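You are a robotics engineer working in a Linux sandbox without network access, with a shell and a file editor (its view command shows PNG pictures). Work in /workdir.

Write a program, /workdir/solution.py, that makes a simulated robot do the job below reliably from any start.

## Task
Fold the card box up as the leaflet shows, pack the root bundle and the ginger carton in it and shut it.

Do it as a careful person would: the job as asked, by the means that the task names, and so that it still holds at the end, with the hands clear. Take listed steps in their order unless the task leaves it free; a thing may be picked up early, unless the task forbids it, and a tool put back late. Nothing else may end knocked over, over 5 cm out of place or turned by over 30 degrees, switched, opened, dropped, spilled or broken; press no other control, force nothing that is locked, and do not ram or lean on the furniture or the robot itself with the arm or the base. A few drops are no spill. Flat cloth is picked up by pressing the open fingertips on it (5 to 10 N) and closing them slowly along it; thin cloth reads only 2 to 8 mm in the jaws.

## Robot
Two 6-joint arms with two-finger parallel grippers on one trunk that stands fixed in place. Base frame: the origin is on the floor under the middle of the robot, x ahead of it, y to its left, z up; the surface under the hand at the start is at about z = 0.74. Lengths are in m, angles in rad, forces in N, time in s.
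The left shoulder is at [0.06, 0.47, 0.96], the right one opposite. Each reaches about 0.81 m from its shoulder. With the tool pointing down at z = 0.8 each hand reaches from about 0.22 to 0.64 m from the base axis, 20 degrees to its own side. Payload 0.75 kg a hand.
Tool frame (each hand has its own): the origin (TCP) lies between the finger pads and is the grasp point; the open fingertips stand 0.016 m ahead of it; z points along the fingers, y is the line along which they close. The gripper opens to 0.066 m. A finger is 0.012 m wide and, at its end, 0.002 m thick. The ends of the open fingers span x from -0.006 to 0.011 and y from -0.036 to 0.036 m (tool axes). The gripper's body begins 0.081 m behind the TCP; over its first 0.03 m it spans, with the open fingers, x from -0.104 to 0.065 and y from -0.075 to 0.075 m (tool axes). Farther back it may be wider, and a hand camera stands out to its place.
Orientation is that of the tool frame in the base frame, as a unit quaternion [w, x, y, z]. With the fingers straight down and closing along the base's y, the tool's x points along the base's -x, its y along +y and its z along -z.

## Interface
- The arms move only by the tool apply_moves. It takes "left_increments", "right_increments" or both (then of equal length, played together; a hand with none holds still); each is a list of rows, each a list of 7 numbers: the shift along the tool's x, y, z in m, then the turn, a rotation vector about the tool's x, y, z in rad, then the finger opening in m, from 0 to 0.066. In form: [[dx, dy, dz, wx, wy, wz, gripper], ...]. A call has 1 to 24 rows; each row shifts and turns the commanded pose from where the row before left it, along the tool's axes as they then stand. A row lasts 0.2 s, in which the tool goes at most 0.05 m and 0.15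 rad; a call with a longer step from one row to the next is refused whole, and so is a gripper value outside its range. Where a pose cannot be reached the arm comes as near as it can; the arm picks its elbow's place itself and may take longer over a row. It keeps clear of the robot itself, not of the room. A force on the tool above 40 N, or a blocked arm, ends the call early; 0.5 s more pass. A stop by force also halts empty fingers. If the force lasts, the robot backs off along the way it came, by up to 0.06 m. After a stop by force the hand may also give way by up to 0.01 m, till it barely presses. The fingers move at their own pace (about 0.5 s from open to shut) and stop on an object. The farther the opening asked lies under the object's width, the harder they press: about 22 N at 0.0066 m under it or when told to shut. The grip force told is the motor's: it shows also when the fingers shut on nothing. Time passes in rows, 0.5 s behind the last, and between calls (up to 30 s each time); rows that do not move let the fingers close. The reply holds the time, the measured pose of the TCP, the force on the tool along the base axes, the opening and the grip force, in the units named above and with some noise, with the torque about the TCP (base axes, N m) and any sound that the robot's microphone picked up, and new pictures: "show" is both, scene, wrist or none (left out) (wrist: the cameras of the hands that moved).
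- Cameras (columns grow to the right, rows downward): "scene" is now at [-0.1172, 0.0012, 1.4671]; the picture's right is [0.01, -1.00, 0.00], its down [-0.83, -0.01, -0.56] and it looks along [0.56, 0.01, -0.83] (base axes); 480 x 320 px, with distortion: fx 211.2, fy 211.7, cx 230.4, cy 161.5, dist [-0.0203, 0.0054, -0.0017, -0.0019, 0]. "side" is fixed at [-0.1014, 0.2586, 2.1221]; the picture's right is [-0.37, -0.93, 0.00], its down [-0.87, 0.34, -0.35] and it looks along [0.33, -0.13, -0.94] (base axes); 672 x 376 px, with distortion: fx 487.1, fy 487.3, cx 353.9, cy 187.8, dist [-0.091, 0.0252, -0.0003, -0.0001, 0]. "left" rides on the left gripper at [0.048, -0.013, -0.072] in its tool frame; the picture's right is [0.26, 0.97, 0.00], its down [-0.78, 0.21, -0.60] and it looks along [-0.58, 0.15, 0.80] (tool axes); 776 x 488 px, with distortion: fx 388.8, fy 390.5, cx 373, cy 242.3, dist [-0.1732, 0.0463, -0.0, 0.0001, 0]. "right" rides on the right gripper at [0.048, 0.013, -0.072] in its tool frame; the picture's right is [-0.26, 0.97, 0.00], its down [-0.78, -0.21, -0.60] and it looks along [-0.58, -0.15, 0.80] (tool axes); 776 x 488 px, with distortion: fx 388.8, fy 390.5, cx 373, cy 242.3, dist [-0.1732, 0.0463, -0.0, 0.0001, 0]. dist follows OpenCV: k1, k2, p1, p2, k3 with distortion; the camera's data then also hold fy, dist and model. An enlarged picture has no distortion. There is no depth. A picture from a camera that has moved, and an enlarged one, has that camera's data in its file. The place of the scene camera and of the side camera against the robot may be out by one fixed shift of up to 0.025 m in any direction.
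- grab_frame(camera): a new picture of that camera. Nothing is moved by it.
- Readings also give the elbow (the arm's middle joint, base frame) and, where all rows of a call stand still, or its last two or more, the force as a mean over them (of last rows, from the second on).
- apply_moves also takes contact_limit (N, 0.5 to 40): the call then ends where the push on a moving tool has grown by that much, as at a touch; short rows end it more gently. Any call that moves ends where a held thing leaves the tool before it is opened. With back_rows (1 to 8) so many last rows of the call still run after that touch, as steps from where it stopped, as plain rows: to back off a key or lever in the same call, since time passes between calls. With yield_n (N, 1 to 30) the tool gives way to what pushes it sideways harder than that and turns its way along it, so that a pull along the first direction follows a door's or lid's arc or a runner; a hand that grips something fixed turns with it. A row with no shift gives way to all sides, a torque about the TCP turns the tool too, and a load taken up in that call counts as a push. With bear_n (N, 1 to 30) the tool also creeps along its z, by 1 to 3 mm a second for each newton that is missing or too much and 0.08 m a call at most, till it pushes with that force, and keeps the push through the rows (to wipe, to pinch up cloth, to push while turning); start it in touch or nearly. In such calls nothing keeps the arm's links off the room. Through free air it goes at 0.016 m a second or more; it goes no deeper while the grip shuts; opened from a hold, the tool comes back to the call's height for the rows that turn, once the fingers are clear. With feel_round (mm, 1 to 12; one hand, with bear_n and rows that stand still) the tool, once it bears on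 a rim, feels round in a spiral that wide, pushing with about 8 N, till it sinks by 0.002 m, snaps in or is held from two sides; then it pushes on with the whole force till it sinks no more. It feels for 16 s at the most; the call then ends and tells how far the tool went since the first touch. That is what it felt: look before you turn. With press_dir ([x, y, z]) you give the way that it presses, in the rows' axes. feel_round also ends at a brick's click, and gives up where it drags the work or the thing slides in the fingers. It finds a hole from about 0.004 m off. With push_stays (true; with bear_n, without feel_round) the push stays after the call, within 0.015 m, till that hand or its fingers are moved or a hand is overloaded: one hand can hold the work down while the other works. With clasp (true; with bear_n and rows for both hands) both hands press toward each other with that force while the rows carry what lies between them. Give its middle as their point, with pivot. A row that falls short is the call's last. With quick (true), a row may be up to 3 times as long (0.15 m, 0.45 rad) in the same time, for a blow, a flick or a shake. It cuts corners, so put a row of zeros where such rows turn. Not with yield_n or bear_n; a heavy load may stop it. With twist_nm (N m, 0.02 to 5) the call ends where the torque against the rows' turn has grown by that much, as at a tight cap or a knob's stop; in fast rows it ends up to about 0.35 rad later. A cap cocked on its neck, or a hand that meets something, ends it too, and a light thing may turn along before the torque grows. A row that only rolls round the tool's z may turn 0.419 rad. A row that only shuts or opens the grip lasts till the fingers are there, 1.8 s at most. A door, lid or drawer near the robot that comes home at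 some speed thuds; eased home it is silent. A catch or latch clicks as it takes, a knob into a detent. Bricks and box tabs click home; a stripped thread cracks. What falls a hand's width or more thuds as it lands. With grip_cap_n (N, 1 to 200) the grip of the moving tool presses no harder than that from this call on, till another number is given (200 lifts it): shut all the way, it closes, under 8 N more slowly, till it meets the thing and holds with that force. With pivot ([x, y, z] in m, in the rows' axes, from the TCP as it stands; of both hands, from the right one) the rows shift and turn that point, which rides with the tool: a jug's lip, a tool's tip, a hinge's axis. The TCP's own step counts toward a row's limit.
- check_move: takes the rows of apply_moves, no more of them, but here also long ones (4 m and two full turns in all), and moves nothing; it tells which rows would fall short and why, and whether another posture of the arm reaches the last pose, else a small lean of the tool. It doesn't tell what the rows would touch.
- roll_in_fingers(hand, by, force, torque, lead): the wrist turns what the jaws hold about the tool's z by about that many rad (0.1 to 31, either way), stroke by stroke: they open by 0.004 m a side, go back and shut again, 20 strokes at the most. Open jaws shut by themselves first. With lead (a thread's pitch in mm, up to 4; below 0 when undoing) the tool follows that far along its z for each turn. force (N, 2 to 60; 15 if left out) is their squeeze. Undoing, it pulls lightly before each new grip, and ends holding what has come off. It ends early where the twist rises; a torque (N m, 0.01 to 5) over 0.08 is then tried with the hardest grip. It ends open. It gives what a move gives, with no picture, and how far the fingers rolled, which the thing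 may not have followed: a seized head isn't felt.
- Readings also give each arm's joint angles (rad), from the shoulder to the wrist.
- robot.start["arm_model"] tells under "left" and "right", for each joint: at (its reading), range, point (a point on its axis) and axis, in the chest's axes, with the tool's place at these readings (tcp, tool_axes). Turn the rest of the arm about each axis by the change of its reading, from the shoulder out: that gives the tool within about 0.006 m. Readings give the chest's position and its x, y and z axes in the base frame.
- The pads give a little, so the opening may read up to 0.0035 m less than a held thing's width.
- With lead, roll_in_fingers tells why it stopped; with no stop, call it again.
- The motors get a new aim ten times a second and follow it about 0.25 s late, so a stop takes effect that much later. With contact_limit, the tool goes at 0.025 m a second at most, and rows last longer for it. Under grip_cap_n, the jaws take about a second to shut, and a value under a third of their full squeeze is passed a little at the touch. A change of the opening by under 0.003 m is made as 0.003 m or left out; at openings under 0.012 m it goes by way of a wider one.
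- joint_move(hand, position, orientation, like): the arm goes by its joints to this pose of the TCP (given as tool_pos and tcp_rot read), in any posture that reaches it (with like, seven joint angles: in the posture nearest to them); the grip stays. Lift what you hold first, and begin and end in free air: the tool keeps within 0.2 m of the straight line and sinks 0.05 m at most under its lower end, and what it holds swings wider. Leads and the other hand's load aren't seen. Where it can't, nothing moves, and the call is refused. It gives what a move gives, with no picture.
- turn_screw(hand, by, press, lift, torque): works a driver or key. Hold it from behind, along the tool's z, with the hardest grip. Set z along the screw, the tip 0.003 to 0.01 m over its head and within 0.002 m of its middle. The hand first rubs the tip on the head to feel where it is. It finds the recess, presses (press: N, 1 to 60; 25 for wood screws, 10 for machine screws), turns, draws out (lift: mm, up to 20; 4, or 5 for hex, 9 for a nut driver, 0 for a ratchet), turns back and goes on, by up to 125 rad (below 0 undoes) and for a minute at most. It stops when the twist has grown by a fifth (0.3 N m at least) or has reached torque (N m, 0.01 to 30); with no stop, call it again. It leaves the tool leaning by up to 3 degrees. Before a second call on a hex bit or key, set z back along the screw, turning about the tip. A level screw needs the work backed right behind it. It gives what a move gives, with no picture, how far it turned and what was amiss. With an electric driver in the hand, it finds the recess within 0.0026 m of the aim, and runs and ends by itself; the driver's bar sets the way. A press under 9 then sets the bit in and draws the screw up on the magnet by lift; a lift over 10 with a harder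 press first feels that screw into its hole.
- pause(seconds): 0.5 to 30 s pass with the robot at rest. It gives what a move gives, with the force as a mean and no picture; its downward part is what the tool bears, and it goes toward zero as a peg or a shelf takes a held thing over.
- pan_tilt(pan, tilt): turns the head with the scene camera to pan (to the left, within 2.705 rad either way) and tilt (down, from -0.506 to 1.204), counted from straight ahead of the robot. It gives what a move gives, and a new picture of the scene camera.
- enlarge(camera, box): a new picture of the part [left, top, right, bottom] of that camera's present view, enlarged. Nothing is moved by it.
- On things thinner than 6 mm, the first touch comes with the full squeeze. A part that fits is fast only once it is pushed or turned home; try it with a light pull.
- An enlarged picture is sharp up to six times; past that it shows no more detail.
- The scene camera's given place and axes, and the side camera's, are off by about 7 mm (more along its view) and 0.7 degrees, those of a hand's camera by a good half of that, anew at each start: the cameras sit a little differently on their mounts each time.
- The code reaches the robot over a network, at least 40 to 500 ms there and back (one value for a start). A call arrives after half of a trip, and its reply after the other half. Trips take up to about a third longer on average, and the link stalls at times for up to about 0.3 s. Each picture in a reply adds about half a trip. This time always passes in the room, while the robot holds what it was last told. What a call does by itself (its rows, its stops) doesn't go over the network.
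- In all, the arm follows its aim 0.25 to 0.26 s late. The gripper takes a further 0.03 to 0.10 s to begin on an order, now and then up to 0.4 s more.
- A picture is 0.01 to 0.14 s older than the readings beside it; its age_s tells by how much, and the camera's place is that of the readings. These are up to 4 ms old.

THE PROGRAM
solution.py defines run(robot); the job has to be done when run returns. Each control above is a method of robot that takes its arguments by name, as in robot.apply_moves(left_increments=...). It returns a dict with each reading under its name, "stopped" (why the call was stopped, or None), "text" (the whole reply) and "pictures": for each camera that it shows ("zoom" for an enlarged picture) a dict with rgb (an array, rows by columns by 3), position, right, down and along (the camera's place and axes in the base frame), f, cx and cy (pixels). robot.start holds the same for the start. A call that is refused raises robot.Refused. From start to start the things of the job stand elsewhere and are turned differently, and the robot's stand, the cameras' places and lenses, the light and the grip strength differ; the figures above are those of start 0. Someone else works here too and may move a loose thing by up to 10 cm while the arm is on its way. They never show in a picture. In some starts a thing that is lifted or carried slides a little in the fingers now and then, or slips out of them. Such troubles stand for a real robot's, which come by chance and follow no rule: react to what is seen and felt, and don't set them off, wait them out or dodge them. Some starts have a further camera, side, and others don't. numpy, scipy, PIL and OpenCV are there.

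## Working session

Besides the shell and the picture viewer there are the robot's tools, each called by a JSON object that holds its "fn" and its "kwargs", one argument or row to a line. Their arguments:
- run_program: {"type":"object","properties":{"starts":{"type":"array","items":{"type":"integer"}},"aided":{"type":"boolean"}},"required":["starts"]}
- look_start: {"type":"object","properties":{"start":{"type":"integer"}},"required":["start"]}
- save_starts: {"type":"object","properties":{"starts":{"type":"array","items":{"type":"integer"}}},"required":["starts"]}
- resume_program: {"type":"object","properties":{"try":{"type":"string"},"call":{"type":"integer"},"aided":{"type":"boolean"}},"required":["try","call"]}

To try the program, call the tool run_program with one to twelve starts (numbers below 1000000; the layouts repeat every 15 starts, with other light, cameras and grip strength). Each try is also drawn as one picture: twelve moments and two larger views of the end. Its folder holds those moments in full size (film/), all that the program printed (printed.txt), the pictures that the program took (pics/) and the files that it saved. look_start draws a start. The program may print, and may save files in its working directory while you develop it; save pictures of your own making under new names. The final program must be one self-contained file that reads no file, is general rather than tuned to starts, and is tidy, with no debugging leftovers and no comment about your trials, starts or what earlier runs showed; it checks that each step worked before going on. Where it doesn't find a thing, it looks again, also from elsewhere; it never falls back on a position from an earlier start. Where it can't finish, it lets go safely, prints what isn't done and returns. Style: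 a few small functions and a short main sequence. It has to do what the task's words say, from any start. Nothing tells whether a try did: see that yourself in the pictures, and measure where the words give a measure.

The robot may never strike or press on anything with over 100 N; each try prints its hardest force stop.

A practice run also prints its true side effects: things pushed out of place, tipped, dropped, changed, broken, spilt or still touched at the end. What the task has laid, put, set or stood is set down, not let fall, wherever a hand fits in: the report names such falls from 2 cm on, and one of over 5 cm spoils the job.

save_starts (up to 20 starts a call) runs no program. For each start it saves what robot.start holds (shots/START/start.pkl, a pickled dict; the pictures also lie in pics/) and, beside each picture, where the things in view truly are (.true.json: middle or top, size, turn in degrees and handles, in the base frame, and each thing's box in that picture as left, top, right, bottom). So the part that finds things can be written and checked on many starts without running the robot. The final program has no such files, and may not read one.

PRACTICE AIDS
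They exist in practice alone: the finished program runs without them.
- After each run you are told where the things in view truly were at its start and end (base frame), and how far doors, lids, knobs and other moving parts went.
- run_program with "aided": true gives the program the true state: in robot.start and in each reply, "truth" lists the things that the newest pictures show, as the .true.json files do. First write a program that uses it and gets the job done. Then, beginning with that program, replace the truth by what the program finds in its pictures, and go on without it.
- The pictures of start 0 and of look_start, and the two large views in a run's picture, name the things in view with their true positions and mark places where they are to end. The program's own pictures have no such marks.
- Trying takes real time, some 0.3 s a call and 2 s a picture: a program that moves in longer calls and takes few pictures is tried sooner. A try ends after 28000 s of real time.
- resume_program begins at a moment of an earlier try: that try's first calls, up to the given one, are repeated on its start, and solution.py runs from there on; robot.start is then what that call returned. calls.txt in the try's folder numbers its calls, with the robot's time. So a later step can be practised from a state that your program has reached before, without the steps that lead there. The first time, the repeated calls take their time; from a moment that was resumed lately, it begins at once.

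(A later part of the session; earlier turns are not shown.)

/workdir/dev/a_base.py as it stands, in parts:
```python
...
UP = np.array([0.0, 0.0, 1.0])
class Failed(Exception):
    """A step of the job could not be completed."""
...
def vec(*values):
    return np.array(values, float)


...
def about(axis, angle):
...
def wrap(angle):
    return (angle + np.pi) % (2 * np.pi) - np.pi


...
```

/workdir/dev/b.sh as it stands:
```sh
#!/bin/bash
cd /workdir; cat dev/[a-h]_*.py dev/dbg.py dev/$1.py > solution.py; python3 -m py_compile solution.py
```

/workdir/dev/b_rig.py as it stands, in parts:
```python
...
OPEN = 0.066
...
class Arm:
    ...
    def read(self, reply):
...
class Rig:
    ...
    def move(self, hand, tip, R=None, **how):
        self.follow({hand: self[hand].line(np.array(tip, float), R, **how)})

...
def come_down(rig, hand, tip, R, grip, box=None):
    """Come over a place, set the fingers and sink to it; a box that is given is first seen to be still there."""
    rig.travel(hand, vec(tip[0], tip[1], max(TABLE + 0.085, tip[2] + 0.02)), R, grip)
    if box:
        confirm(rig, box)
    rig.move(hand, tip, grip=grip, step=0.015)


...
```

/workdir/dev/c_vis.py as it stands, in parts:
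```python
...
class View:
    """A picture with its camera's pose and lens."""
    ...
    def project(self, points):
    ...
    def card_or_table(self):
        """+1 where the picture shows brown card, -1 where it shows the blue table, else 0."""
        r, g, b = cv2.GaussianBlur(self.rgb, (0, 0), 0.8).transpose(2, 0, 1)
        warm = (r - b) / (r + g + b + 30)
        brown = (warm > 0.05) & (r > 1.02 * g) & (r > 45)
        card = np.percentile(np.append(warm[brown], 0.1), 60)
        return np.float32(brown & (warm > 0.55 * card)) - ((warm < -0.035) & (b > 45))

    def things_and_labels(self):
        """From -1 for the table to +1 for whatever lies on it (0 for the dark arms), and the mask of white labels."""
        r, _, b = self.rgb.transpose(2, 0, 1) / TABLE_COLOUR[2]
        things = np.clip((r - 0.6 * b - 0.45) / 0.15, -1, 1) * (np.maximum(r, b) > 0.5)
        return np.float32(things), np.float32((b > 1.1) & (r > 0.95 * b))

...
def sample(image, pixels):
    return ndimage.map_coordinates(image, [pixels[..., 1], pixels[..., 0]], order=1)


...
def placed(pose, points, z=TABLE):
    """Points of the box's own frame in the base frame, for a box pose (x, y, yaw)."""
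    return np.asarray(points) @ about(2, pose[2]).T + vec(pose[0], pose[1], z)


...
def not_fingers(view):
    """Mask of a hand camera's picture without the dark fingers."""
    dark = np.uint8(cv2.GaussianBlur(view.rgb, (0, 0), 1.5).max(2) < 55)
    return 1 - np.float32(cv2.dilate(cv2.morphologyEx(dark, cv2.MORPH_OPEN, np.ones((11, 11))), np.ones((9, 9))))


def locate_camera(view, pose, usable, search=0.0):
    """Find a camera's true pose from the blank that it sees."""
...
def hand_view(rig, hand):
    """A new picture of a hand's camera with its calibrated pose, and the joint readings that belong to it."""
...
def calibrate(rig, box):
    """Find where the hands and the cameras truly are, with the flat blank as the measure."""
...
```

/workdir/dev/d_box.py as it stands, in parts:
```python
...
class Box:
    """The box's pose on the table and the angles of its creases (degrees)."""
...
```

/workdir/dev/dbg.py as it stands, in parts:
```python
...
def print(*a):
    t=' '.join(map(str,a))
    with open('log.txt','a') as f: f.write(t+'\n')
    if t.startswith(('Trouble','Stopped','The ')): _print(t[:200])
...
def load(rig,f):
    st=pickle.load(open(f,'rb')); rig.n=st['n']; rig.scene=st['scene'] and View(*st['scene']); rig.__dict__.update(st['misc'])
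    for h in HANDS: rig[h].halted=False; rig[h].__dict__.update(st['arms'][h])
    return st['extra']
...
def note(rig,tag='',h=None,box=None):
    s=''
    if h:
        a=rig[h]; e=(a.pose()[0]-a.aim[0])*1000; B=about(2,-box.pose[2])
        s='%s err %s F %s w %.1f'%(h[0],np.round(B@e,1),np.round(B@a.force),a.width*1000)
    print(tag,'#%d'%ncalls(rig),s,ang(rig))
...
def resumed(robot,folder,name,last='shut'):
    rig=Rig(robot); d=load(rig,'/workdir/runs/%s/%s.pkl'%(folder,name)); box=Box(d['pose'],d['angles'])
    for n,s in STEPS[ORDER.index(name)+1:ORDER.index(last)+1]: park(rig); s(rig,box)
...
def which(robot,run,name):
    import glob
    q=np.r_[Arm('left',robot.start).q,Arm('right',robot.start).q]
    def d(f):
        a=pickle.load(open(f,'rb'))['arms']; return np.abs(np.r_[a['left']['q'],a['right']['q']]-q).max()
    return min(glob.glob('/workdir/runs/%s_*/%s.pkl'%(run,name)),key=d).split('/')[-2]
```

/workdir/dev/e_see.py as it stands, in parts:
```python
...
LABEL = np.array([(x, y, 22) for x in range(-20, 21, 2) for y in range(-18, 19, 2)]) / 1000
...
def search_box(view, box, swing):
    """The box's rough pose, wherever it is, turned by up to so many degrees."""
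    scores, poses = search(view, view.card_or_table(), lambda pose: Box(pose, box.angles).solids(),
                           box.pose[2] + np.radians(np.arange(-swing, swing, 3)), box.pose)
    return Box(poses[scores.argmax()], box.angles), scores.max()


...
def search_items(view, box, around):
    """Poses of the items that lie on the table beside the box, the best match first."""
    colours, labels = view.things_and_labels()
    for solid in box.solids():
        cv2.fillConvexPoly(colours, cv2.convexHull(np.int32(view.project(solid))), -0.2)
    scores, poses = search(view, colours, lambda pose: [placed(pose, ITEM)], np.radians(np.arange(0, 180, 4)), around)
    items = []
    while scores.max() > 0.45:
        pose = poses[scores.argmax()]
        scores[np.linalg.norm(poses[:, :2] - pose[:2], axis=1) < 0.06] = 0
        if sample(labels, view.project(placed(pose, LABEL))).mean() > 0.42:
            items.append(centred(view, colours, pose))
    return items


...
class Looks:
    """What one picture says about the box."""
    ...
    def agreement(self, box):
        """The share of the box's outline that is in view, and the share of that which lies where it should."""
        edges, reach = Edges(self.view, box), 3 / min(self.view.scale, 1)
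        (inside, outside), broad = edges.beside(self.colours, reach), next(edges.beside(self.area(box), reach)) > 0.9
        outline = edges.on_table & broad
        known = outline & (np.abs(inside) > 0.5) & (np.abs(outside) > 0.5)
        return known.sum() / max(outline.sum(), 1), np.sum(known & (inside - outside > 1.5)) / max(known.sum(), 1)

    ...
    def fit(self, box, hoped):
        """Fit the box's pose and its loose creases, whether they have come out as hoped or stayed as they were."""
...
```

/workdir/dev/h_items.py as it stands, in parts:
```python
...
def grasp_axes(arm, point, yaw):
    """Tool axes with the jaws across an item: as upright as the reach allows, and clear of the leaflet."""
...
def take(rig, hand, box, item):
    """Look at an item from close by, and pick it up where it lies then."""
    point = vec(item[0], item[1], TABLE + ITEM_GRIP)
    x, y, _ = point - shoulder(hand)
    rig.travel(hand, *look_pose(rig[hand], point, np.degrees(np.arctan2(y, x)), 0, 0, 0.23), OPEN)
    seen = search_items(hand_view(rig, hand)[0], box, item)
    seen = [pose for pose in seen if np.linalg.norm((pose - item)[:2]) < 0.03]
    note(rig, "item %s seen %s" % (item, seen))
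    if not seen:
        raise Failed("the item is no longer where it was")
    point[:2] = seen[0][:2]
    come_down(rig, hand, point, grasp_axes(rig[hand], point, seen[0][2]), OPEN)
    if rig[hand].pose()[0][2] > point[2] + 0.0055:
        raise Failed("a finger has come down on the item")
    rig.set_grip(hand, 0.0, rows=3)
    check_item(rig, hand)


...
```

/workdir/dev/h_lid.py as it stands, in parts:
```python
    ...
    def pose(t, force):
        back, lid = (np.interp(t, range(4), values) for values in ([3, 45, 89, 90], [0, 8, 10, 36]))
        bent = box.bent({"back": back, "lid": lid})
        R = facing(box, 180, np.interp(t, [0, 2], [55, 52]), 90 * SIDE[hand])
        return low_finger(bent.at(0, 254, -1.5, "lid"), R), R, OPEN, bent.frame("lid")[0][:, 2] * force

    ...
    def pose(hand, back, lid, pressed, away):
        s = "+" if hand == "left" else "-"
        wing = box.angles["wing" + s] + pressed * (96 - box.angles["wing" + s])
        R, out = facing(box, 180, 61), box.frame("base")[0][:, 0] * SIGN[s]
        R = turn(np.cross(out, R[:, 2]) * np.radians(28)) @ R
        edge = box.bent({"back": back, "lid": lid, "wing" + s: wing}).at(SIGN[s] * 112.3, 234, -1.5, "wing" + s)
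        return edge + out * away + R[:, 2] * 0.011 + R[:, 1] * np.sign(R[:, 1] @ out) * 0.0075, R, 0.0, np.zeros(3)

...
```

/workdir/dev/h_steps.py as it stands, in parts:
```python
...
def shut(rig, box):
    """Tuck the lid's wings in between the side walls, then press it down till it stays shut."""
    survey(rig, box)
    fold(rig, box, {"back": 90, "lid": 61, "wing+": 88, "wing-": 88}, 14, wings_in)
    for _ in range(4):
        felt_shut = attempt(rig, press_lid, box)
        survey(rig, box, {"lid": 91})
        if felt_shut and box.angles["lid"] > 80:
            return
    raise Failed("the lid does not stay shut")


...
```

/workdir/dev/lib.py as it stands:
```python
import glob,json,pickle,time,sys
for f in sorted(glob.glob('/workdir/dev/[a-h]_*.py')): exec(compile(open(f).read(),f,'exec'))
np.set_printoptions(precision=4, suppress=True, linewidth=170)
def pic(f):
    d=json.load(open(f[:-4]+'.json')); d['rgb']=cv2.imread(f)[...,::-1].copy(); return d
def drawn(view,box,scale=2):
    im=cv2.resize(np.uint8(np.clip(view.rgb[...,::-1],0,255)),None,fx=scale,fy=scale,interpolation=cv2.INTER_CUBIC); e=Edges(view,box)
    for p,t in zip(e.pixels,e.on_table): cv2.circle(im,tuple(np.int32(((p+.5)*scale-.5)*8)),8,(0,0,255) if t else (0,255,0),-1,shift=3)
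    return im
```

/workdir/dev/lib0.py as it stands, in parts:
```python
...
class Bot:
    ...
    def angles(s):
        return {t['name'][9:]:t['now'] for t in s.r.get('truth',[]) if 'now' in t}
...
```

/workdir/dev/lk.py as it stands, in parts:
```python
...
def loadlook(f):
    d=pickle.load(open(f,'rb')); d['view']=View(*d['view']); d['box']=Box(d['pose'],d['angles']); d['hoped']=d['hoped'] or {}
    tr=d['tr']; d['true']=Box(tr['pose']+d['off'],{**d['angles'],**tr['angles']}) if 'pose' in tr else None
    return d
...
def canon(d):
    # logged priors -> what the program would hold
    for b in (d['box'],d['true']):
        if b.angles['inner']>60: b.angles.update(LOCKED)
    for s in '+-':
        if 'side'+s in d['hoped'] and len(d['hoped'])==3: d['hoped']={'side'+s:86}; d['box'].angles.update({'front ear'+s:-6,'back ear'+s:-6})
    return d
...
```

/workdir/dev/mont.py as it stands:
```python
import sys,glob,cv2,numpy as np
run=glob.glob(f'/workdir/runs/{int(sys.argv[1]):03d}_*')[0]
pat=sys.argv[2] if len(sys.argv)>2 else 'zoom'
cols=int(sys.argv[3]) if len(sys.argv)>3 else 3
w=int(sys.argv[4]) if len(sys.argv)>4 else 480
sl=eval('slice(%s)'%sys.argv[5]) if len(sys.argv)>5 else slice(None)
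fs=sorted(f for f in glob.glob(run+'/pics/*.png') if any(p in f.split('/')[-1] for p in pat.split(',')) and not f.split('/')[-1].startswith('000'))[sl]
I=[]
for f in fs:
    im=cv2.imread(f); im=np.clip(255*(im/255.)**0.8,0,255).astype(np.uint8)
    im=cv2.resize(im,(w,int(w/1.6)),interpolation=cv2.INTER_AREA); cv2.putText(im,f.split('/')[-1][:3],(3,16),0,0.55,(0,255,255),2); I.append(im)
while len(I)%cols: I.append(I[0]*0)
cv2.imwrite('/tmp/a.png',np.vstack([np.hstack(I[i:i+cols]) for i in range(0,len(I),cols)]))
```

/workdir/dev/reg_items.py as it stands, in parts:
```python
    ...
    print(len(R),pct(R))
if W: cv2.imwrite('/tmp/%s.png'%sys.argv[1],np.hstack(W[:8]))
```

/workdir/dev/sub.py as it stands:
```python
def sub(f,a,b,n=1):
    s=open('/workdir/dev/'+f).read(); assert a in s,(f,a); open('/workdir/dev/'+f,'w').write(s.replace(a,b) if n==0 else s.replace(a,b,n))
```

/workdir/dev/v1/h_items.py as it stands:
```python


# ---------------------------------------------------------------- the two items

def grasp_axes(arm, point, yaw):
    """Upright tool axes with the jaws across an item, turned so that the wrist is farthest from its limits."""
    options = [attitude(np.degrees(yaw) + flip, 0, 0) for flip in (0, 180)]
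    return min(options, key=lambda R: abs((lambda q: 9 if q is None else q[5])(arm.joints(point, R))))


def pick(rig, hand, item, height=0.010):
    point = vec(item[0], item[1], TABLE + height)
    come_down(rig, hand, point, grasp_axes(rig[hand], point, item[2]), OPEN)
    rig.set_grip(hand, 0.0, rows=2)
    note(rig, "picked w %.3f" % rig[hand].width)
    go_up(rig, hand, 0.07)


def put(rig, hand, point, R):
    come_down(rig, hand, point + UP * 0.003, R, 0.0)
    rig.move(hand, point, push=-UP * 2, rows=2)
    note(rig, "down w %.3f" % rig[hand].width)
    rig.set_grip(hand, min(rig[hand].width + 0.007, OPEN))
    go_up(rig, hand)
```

View /tmp/a.png

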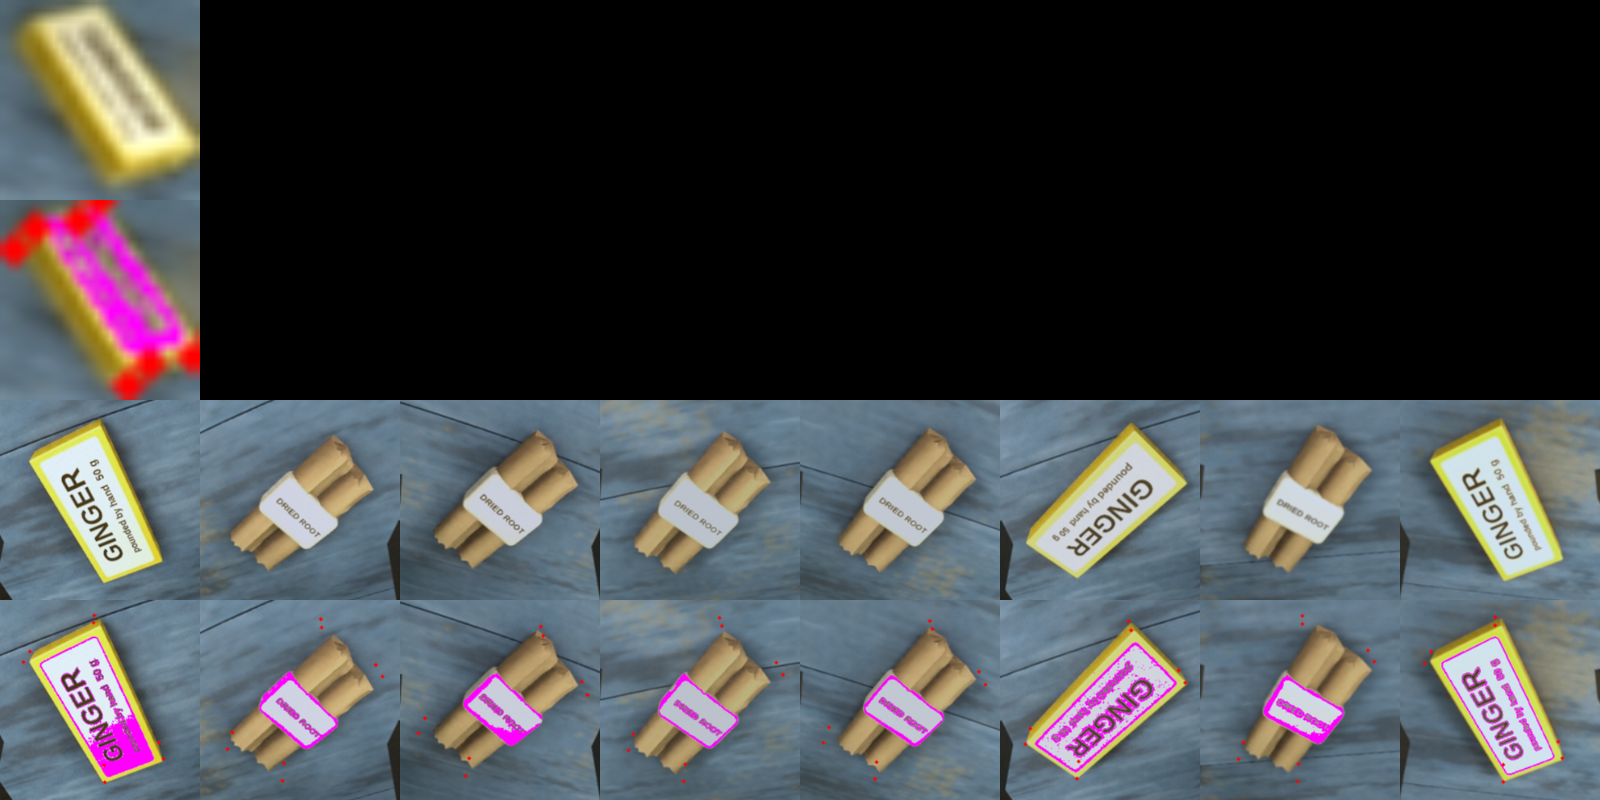

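```bash
cd /workdir/dev; python3 - <<'E'
from sub import sub
sub('c_vis.py','np.float32((b > 1.1) & (r > 0.95 * b))','np.float32((b > 1.03) & (r > 1.1))')
sub('e_see.py','while scores.max() > 0.45:','while scores.max() > 0.47:')
s=open('reg_items.py').read()
s=s.replace("if W: cv2","""if sys.argv[1]=='packed':
    Y,N=[],[]
    for f in sorted(glob.glob('/workdir/runs/05[67]_*/packed*.pk')):
        d=pickle.load(open(f,'rb')); v=View(*d['view']); T={t['name']:t for t in d['truth']}; b=T['card box']
        X=[(about(2,-np.radians(b['yaw']))@(np.array(T[n]['centre'])-b['centre']))[0] for n in ('root bundle','ginger carton') if n in T]
        for s in (1,-1):
            sh=sample(v.things_and_labels()[1], v.project(placed(d['pose'], LABEL + vec(31*s, 4, 3) / 1000))).mean()
            (Y if any(abs(x-0.031*s)<0.02 for x in X) else N).append(sh)
    print('in',np.sort(Y).round(2)[:6],'empty',np.sort(N).round(2)[-4:])
if W: cv2""")
open('reg_items.py','w').write(s)
E
rm -f /tmp/scene.png /tmp/hand.png; (OMP_NUM_THREADS=1 python3 reg_items.py scene > /tmp/o1.txt 2>&1 &); OMP_NUM_THREADS=1 python3 reg_items.py hand > /tmp/o2.txt 2>&1; python3 reg_items.py packed; sleep 10; cat /tmp/o1.txt /tmp/o2.txt | cut -c1-300
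```

```text
in [0.68 0.69 0.72 0.72 0.73 0.73] empty [0. 0. 0. 0.]
root bundle 48 [[0.6, 0.61, 0.65, 0.67], [0.64, 0.64, 0.76, 0.85]]
ginger carton 48 [[0.65, 0.66, 0.7, 0.75], [0.6, 0.64, 0.67, 0.82]]
false [(np.float32(0.39), 1.0, '/051_start17', [0.69, 0.49, 0.49]), (np.float32(0.39), 1.0, '/051_start26', [0.57, 0.24, 1.61]), (np.float32(0.39), 1.0, '053_start117', [0.58, 0.31, 1.4]), (np.float32(0.4), 0.99, '057_start128', [0.69, 0.19, 1.61]), (np.float32(0.45), 0.25, '052_start104', [0.53, -0
144 [[0.57, 0.58, 0.61, 0.71], [0.69, 0.72, 0.73, 0.76]]
```

```bash
cd /workdir/dev; cat > reg_looks.py <<'E'
import sys; a=sys.argv[1:]; sys.argv=['x']
exec(open('/workdir/dev/lk.py').read())
E=[];A=[];names=[]; ims=[]
for run in sorted(glob.glob('/workdir/runs/'+a[0])):
    for k,f in enumerate(sorted(glob.glob(run+'/look*.pk'))):
        d=loadlook(f)
        if not d['true'] or isinstance(d['off'],int) or run.endswith('120') and k>8: continue
        d=canon(d); L=Looks(d['view']); r=L.fit(d['box'],d['hoped']); t=d['true']; ag=L.agreement(r)
        e=np.r_[(r.pose-t.pose)[:2]*1000,np.degrees(wrap(r.pose[2]-t.pose[2]))]
        da={k:(round(t.angles[k]),round(r.angles[k])) for k in d['hoped'] if abs(r.angles[k]-t.angles[k])>6.5 and k not in ('top','inner')}
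        E.append(e); A.append(ag)
        if np.hypot(*e[:2])>3 or abs(e[2])>1.5 or da or ag[0]<0.3 or ag[1]<0.88: print(run[-3:],f[-6:-3],d['who'],e.round(1),np.round(ag,2),da)
print(len(E),'sd',np.std(E,0).round(2),'max',np.abs(E).max(0).round(1),'agree pct',np.percentile(A,[0,2,10],axis=0).T.round(2).tolist())
E
(OMP_NUM_THREADS=1 python3 reg_looks.py '057_start1[12][0189]' > /tmp/o3.txt 2>&1 &); OMP_NUM_THREADS=1 python3 reg_looks.py '057_start12[2-7]' > /tmp/o4.txt 2>&1; sleep 30; cat /tmp/o3.txt /tmp/o4.txt | cut -c1-200
```

```text
118 441 survey [0.5 1.2 0.9] [0.95 1.  ] {'lid': (93, 86)}
119 464 survey [ 0.3 -0.2 -0.2] [0.94 1.  ] {'wing-': (87, 94)}
121 450 survey [-0.  -0.1  0.4] [0.82 0.99] {'lid': (93, 84)}
128 437 survey [ 0.3 -0.5 -0.4] [0.79 1.  ] {'lid': (93, 83)}
258 sd [0.74 0.63 0.45] max [1.8 2.  1. ] agree pct [[0.38, 0.43, 0.53], [0.9, 0.96, 0.99]]
124 255 bring [-1.  -0.5  1.5] [0.55 1.  ] {}
124 376 survey [-3.4 -0.   1. ] [0.86 0.99] {}
124 378 confirm [-3.3 -0.1  0.9] [0.73 0.98] {}
124 414 survey [-3.6 -1.9  0.6] [0.77 1.  ] {}
124 432 survey [-3.7 -1.9  0.5] [0.73 1.  ] {}
124 450 survey [-3.1 -1.1  0.4] [0.72 1.  ] {}
124 452 confirm [-3.3 -1.   0.5] [0.7  0.99] {}
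125 340 bring [ 1.1  0.2 -0.2] [0.59 0.87] {}
127 452 survey [-0.4  0.5 -0.3] [0.78 0.99] {'lid': (93, 86)}
262 sd [0.96 0.97 0.51] max [3.7 2.2 1.5] agree pct [[0.39, 0.46, 0.53], [0.87, 0.97, 0.99]]
```

```bash
cd /workdir/dev; python3 - <<'E'
from sub import sub
sub('h_items.py','''    come_down(rig, hand, point, grasp_axes(rig[hand], point, seen[0][2]), OPEN)
''','''    come_down(rig, hand, point + UP * 0.035, grasp_axes(rig[hand], point, seen[0][2]), OPEN)
    view = hand_view(rig, hand)[0]
    bare = (view.card_or_table() < 0) * (1 - view.things_and_labels()[1])
    note(rig, "bare %.2f" % sample(bare, view.project(placed(seen[0], LABEL))).mean())
    if sample(bare, view.project(placed(seen[0], LABEL))).mean() > 0.4:
        raise Failed("the item is no longer under the fingers")
    rig.move(hand, point, step=0.009)
''')
sub('h_steps.py','if felt_shut and box.angles["lid"] > 80:','if felt_shut and box.angles["lid"] > 76:')
E
cat > e29.py <<'E'
def run(robot):
    f=which(robot,'057','back_wall'); print(f); resumed(robot,f,'back_wall','pack')
E
./b.sh e29
```

```text
(no output)
```

{"fn": "resume_program", "kwargs": {
  "try": "057_start119",
  "call": 372,
  "aided": true
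}}

```text
start 119: the program ran to its end; ended at 1080 s after 67 calls; force stops 0; side effects: none; picture: runs/061_start119/film.png
truly, at the start (base frame, m): card box middle [0.401, 0.038, 0.741], turned 8.0 degrees; root bundle middle [0.316, 0.432, 0.751], turned -160.0 degrees; card box inside top [0.401, 0.039, 0.743], turned 8.0 degrees; ginger carton middle [0.449, -0.339, 0.75], turned -29.0 degrees; card box inner wall middle [0.423, -0.116, 0.741], turned to 0.0 degrees (shut 90.0, open 0.0); card box back wall middle [0.387, 0.137, 0.741], turned to -0.0 degrees (shut 90.0, open 0.0); card box wall top middle [0.419, -0.089, 0.741], turned to -0.0 degrees (shut 90.0, open 0.0); card box lid middle [0.374, 0.232, 0.741], turned to 0.0 degrees (shut 90.0, open 0.0); card box front wall middle [0.416, -0.062, 0.741], turned to -0.0 degrees (shut 90.0, open 0.0); card box left front ear middle [0.316, -0.078, 0.741], turned to -0.0 degrees (shut 90.0, open 0.0); card box left lid wing middle [0.284, 0.222, 0.741], turned to 0.0 degrees (shut 90.0, open 0.0); card box left back ear middle [0.288, 0.123, 0.741], turned to 0.0 degrees (shut 90.0, open 0.0); card box right lid wing middle [0.462, 0.248, 0.741], turned to 0.0 degrees (shut 90.0, open 0.0); card box right back ear middle [0.487, 0.151, 0.741], turned to 0.0 degrees (shut 90.0, open 0.0); card box lid flap middle [0.361, 0.322, 0.741], turned to 0.0 degrees (shut 90.0, open 0.0); card box right front ear middle [0.515, -0.049, 0.741], turned to -0.0 degrees (shut 90.0, open 0.0)
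truly, at the end (base frame, m): card box middle [0.353, 0.0, 0.741], turned 90.0 degrees; root bundle middle [0.349, 0.027, 0.754], turned 179.0 degrees; card box inside top [0.351, 0.0, 0.743], turned 90.0 degrees; ginger carton middle [0.344, -0.037, 0.753], turned 0.0 degrees; box leaflet middle [0.6, 0.38, 0.873], turned -81.0 degrees
truly, parts that move: card box inner wall turns from 90 (shut) to 0 (open) degrees: 0 at the start, 0 to 107.1 on the way, 97.5 at the end; card box back wall turns from 90 (shut) to 0 (open) degrees: -0 at the start, -2.6 to 90.5 on the way, 45.5 at the end; card box wall top turns from 90 (shut) to 0 (open) degrees: -0 at the start, -0.1 to 98.9 on the way, 81.6 at the end; card box lid turns from 90 (shut) to 0 (open) degrees: 0 at the start, -1.5 to 36.2 on the way, 17.5 at the end; card box front wall turns from 90 (shut) to 0 (open) degrees: -0 at the start, -0 to 90.9 on the way, 89.5 at the end; card box left front ear turns from 90 (shut) to 0 (open) degrees: -0 at the start, -17.1 to 151.3 on the way, 89.6 at the end; card box left lid wing turns from 90 (shut) to 0 (open) degrees: 0 at the start, -0.1 to 104.7 on the way, 57.3 at the end; card box left back ear turns from 90 (shut) to 0 (open) degrees: 0 at the start, -17.1 to 150.3 on the way, 89.8 at the end
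Trouble: the item is no longer under the fingers
```

```bash
cd /workdir; grep -h "^057\|INBOX\|^item \[\|item d\|item off\|^bare\|Trouble" runs/058_*/log.txt | cut -c1-150; python3 dev/mont.py 58 right,left 5 320 "0,10"
```

```text
grep: runs/058_*/log.txt: No such file or directory
Traceback (most recent call last):
  File "/workdir/dev/mont.py", line 2, in <module>
    run=glob.glob(f'/workdir/runs/{int(sys.argv[1]):03d}_*')[0]
        ~~~~~~~~~~~~~~~~~~~~~~~~~~~~~~~~~~~~~~~~~~~~~~~~~~~~^^^
IndexError: list index out of range
```

View /tmp/a.png

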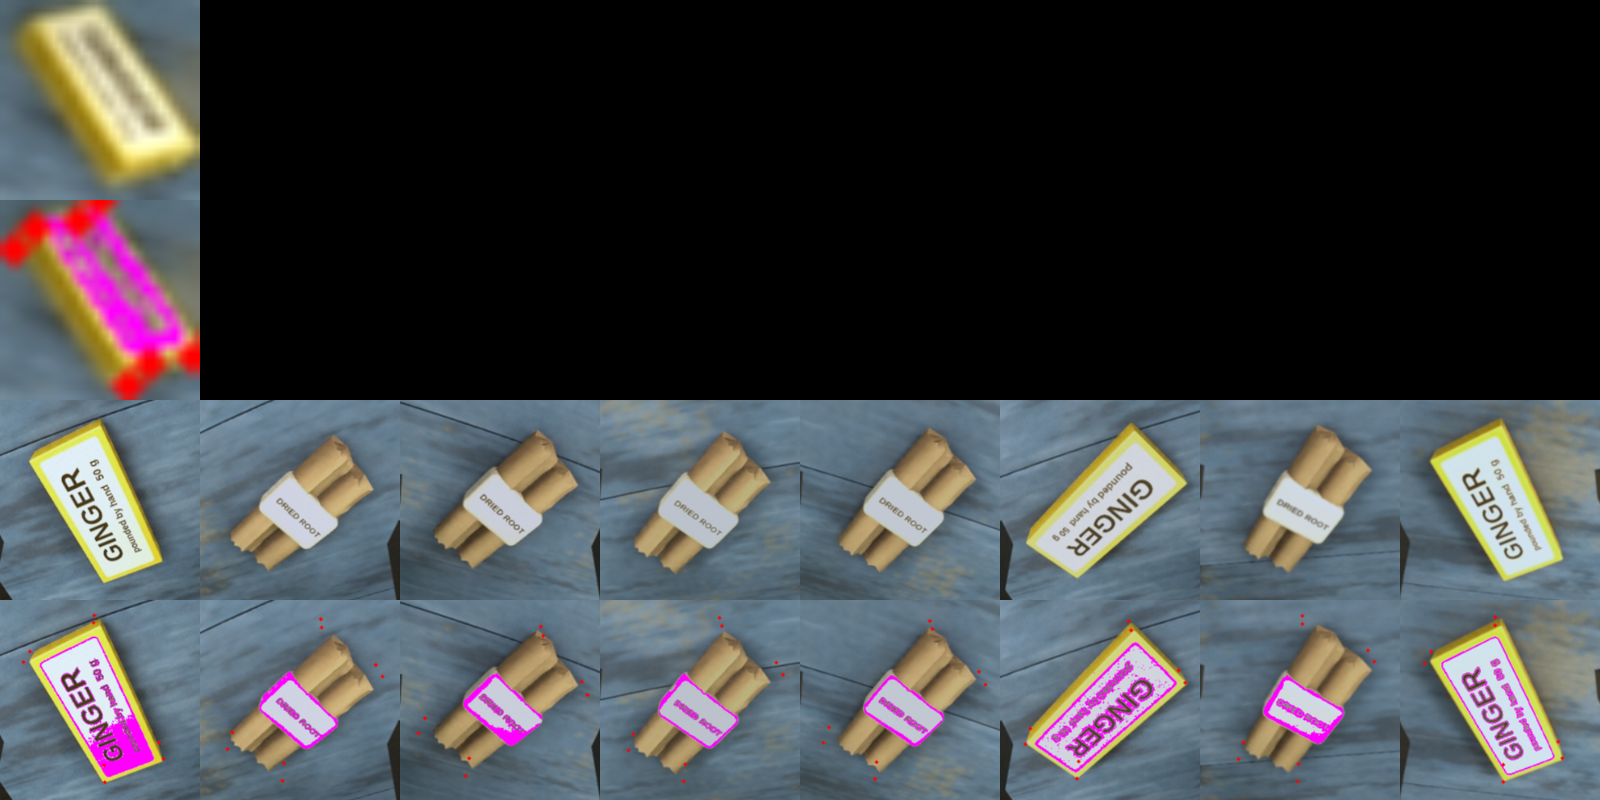

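```bash
cd /workdir; grep -h "INBOX\|^item \[\|item off\|^bare\|Trouble" runs/061_*/log.txt | cut -c1-130; cd dev; cat > reg_blank.py <<'E'
exec(open('/workdir/dev/lib.py').read())
import os
if sys.argv[1]=='blank':
    R=[]
    for run in sorted(glob.glob('/workdir/runs/05[1237]_*')):
        n=int(run.split('start')[1])%15; b=[t for t in json.load(open('/workdir/shots/%d/pics/000_scene.true.json'%n))['things'] if t['name']=='card box'][0]
        v=View(pic(sorted(glob.glob(run+'/pics/*_scene.png'))[2])); box,s=search_box(v,Box(vec(0.38,0,0)),180)
        z=View(pic(sorted(glob.glob(run+'/pics/*_zoom.png'))[0])); z,c,_=locate_camera(z,box.pose,np.ones(z.rgb.shape[:2],np.float32),search=0.03)
        R.append([np.linalg.norm(box.pose[:2]-b['centre'][:2]),abs(np.degrees(wrap(box.pose[2]-np.radians(b['yaw'])))),*Looks(z).agreement(box),c])
    print(len(R),'min',np.min(R,0),'max',np.max(R,0))
else:
    for run in sorted(glob.glob('/workdir/runs/057_*')):
        st=pickle.load(open(run+'/calibrate.pkl','rb')); C=[]
        for f in sorted(glob.glob(run+'/pics/*_left.png')+glob.glob(run+'/pics/*_right.png'))[2:18]:
            v=View(pic(f)); C.append(locate_camera(v,st['extra']['pose'],not_fingers(v),search=0.12)[1])
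        print(run[-3:],sorted(C)[:4],np.median(C))
E
(OMP_NUM_THREADS=1 python3 reg_blank.py blank > /tmp/o1.txt 2>&1 &); OMP_NUM_THREADS=1 python3 reg_blank.py cal > /tmp/o2.txt 2>&1; sleep 20; cat /tmp/o1.txt /tmp/o2.txt | cut -c1-200
```

```text
item [ 0.3441 -0.4901  2.2547] seen [array([ 0.3433, -0.4888,  2.2556])] #388  llw=57
bare 0.99 #391  
Trouble: the item is no longer under the fingers
INBOX #398 [0.353 0.   ] 90.0 root b [491.  17.  10.] 33 ginger [-541.   47.    9.] -51
item [ 0.3151 -0.546   2.2464] seen [array([ 0.314 , -0.5441,  2.2497])] #403  
bare 0.00 #406  
item off 0.005 #410  
INBOX #418 [0.353 0.   ] 90.0 root b [491.  17.  10.] 33 ginger [-37.   9.  12.] 0
item [ 0.3425  0.4907 -2.5681] seen [array([ 0.3417,  0.4896, -2.5713])] #423  
bare 0.00 #426  
item off -0.010 #430  
INBOX #438 [0.353 0.   ] 90.0 root b [27.  4. 13.] -1 ginger [-37.   9.  12.] 0
48 min [  0.0032   0.       0.5966   0.9866 256.    ] max [  0.0421   2.       0.9627   1.     424.    ]
118 [62, 142, 143, 151] 180.5
119 [11, 72, 205, 214] 245.5
120 [136, 139, 167, 177] 214.0
121 [70, 162, 176, 189] 216.5
122 [23, 184, 184, 202] 235.5
123 [67, 132, 156, 178] 199.5
124 [2, 161, 166, 181] 219.0
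125 [105, 167, 179, 210] 227.5
126 [146, 152, 152, 161] 215.0
127 [1, 184, 192, 211] 222.0
128 [32, 63, 209, 228] 234.0
129 [122, 132, 187, 206] 223.5
```

```bash
cd /workdir/dev; ./b.sh e0; cp [a-h]_*.py bak/
```

```text
(no output)
```

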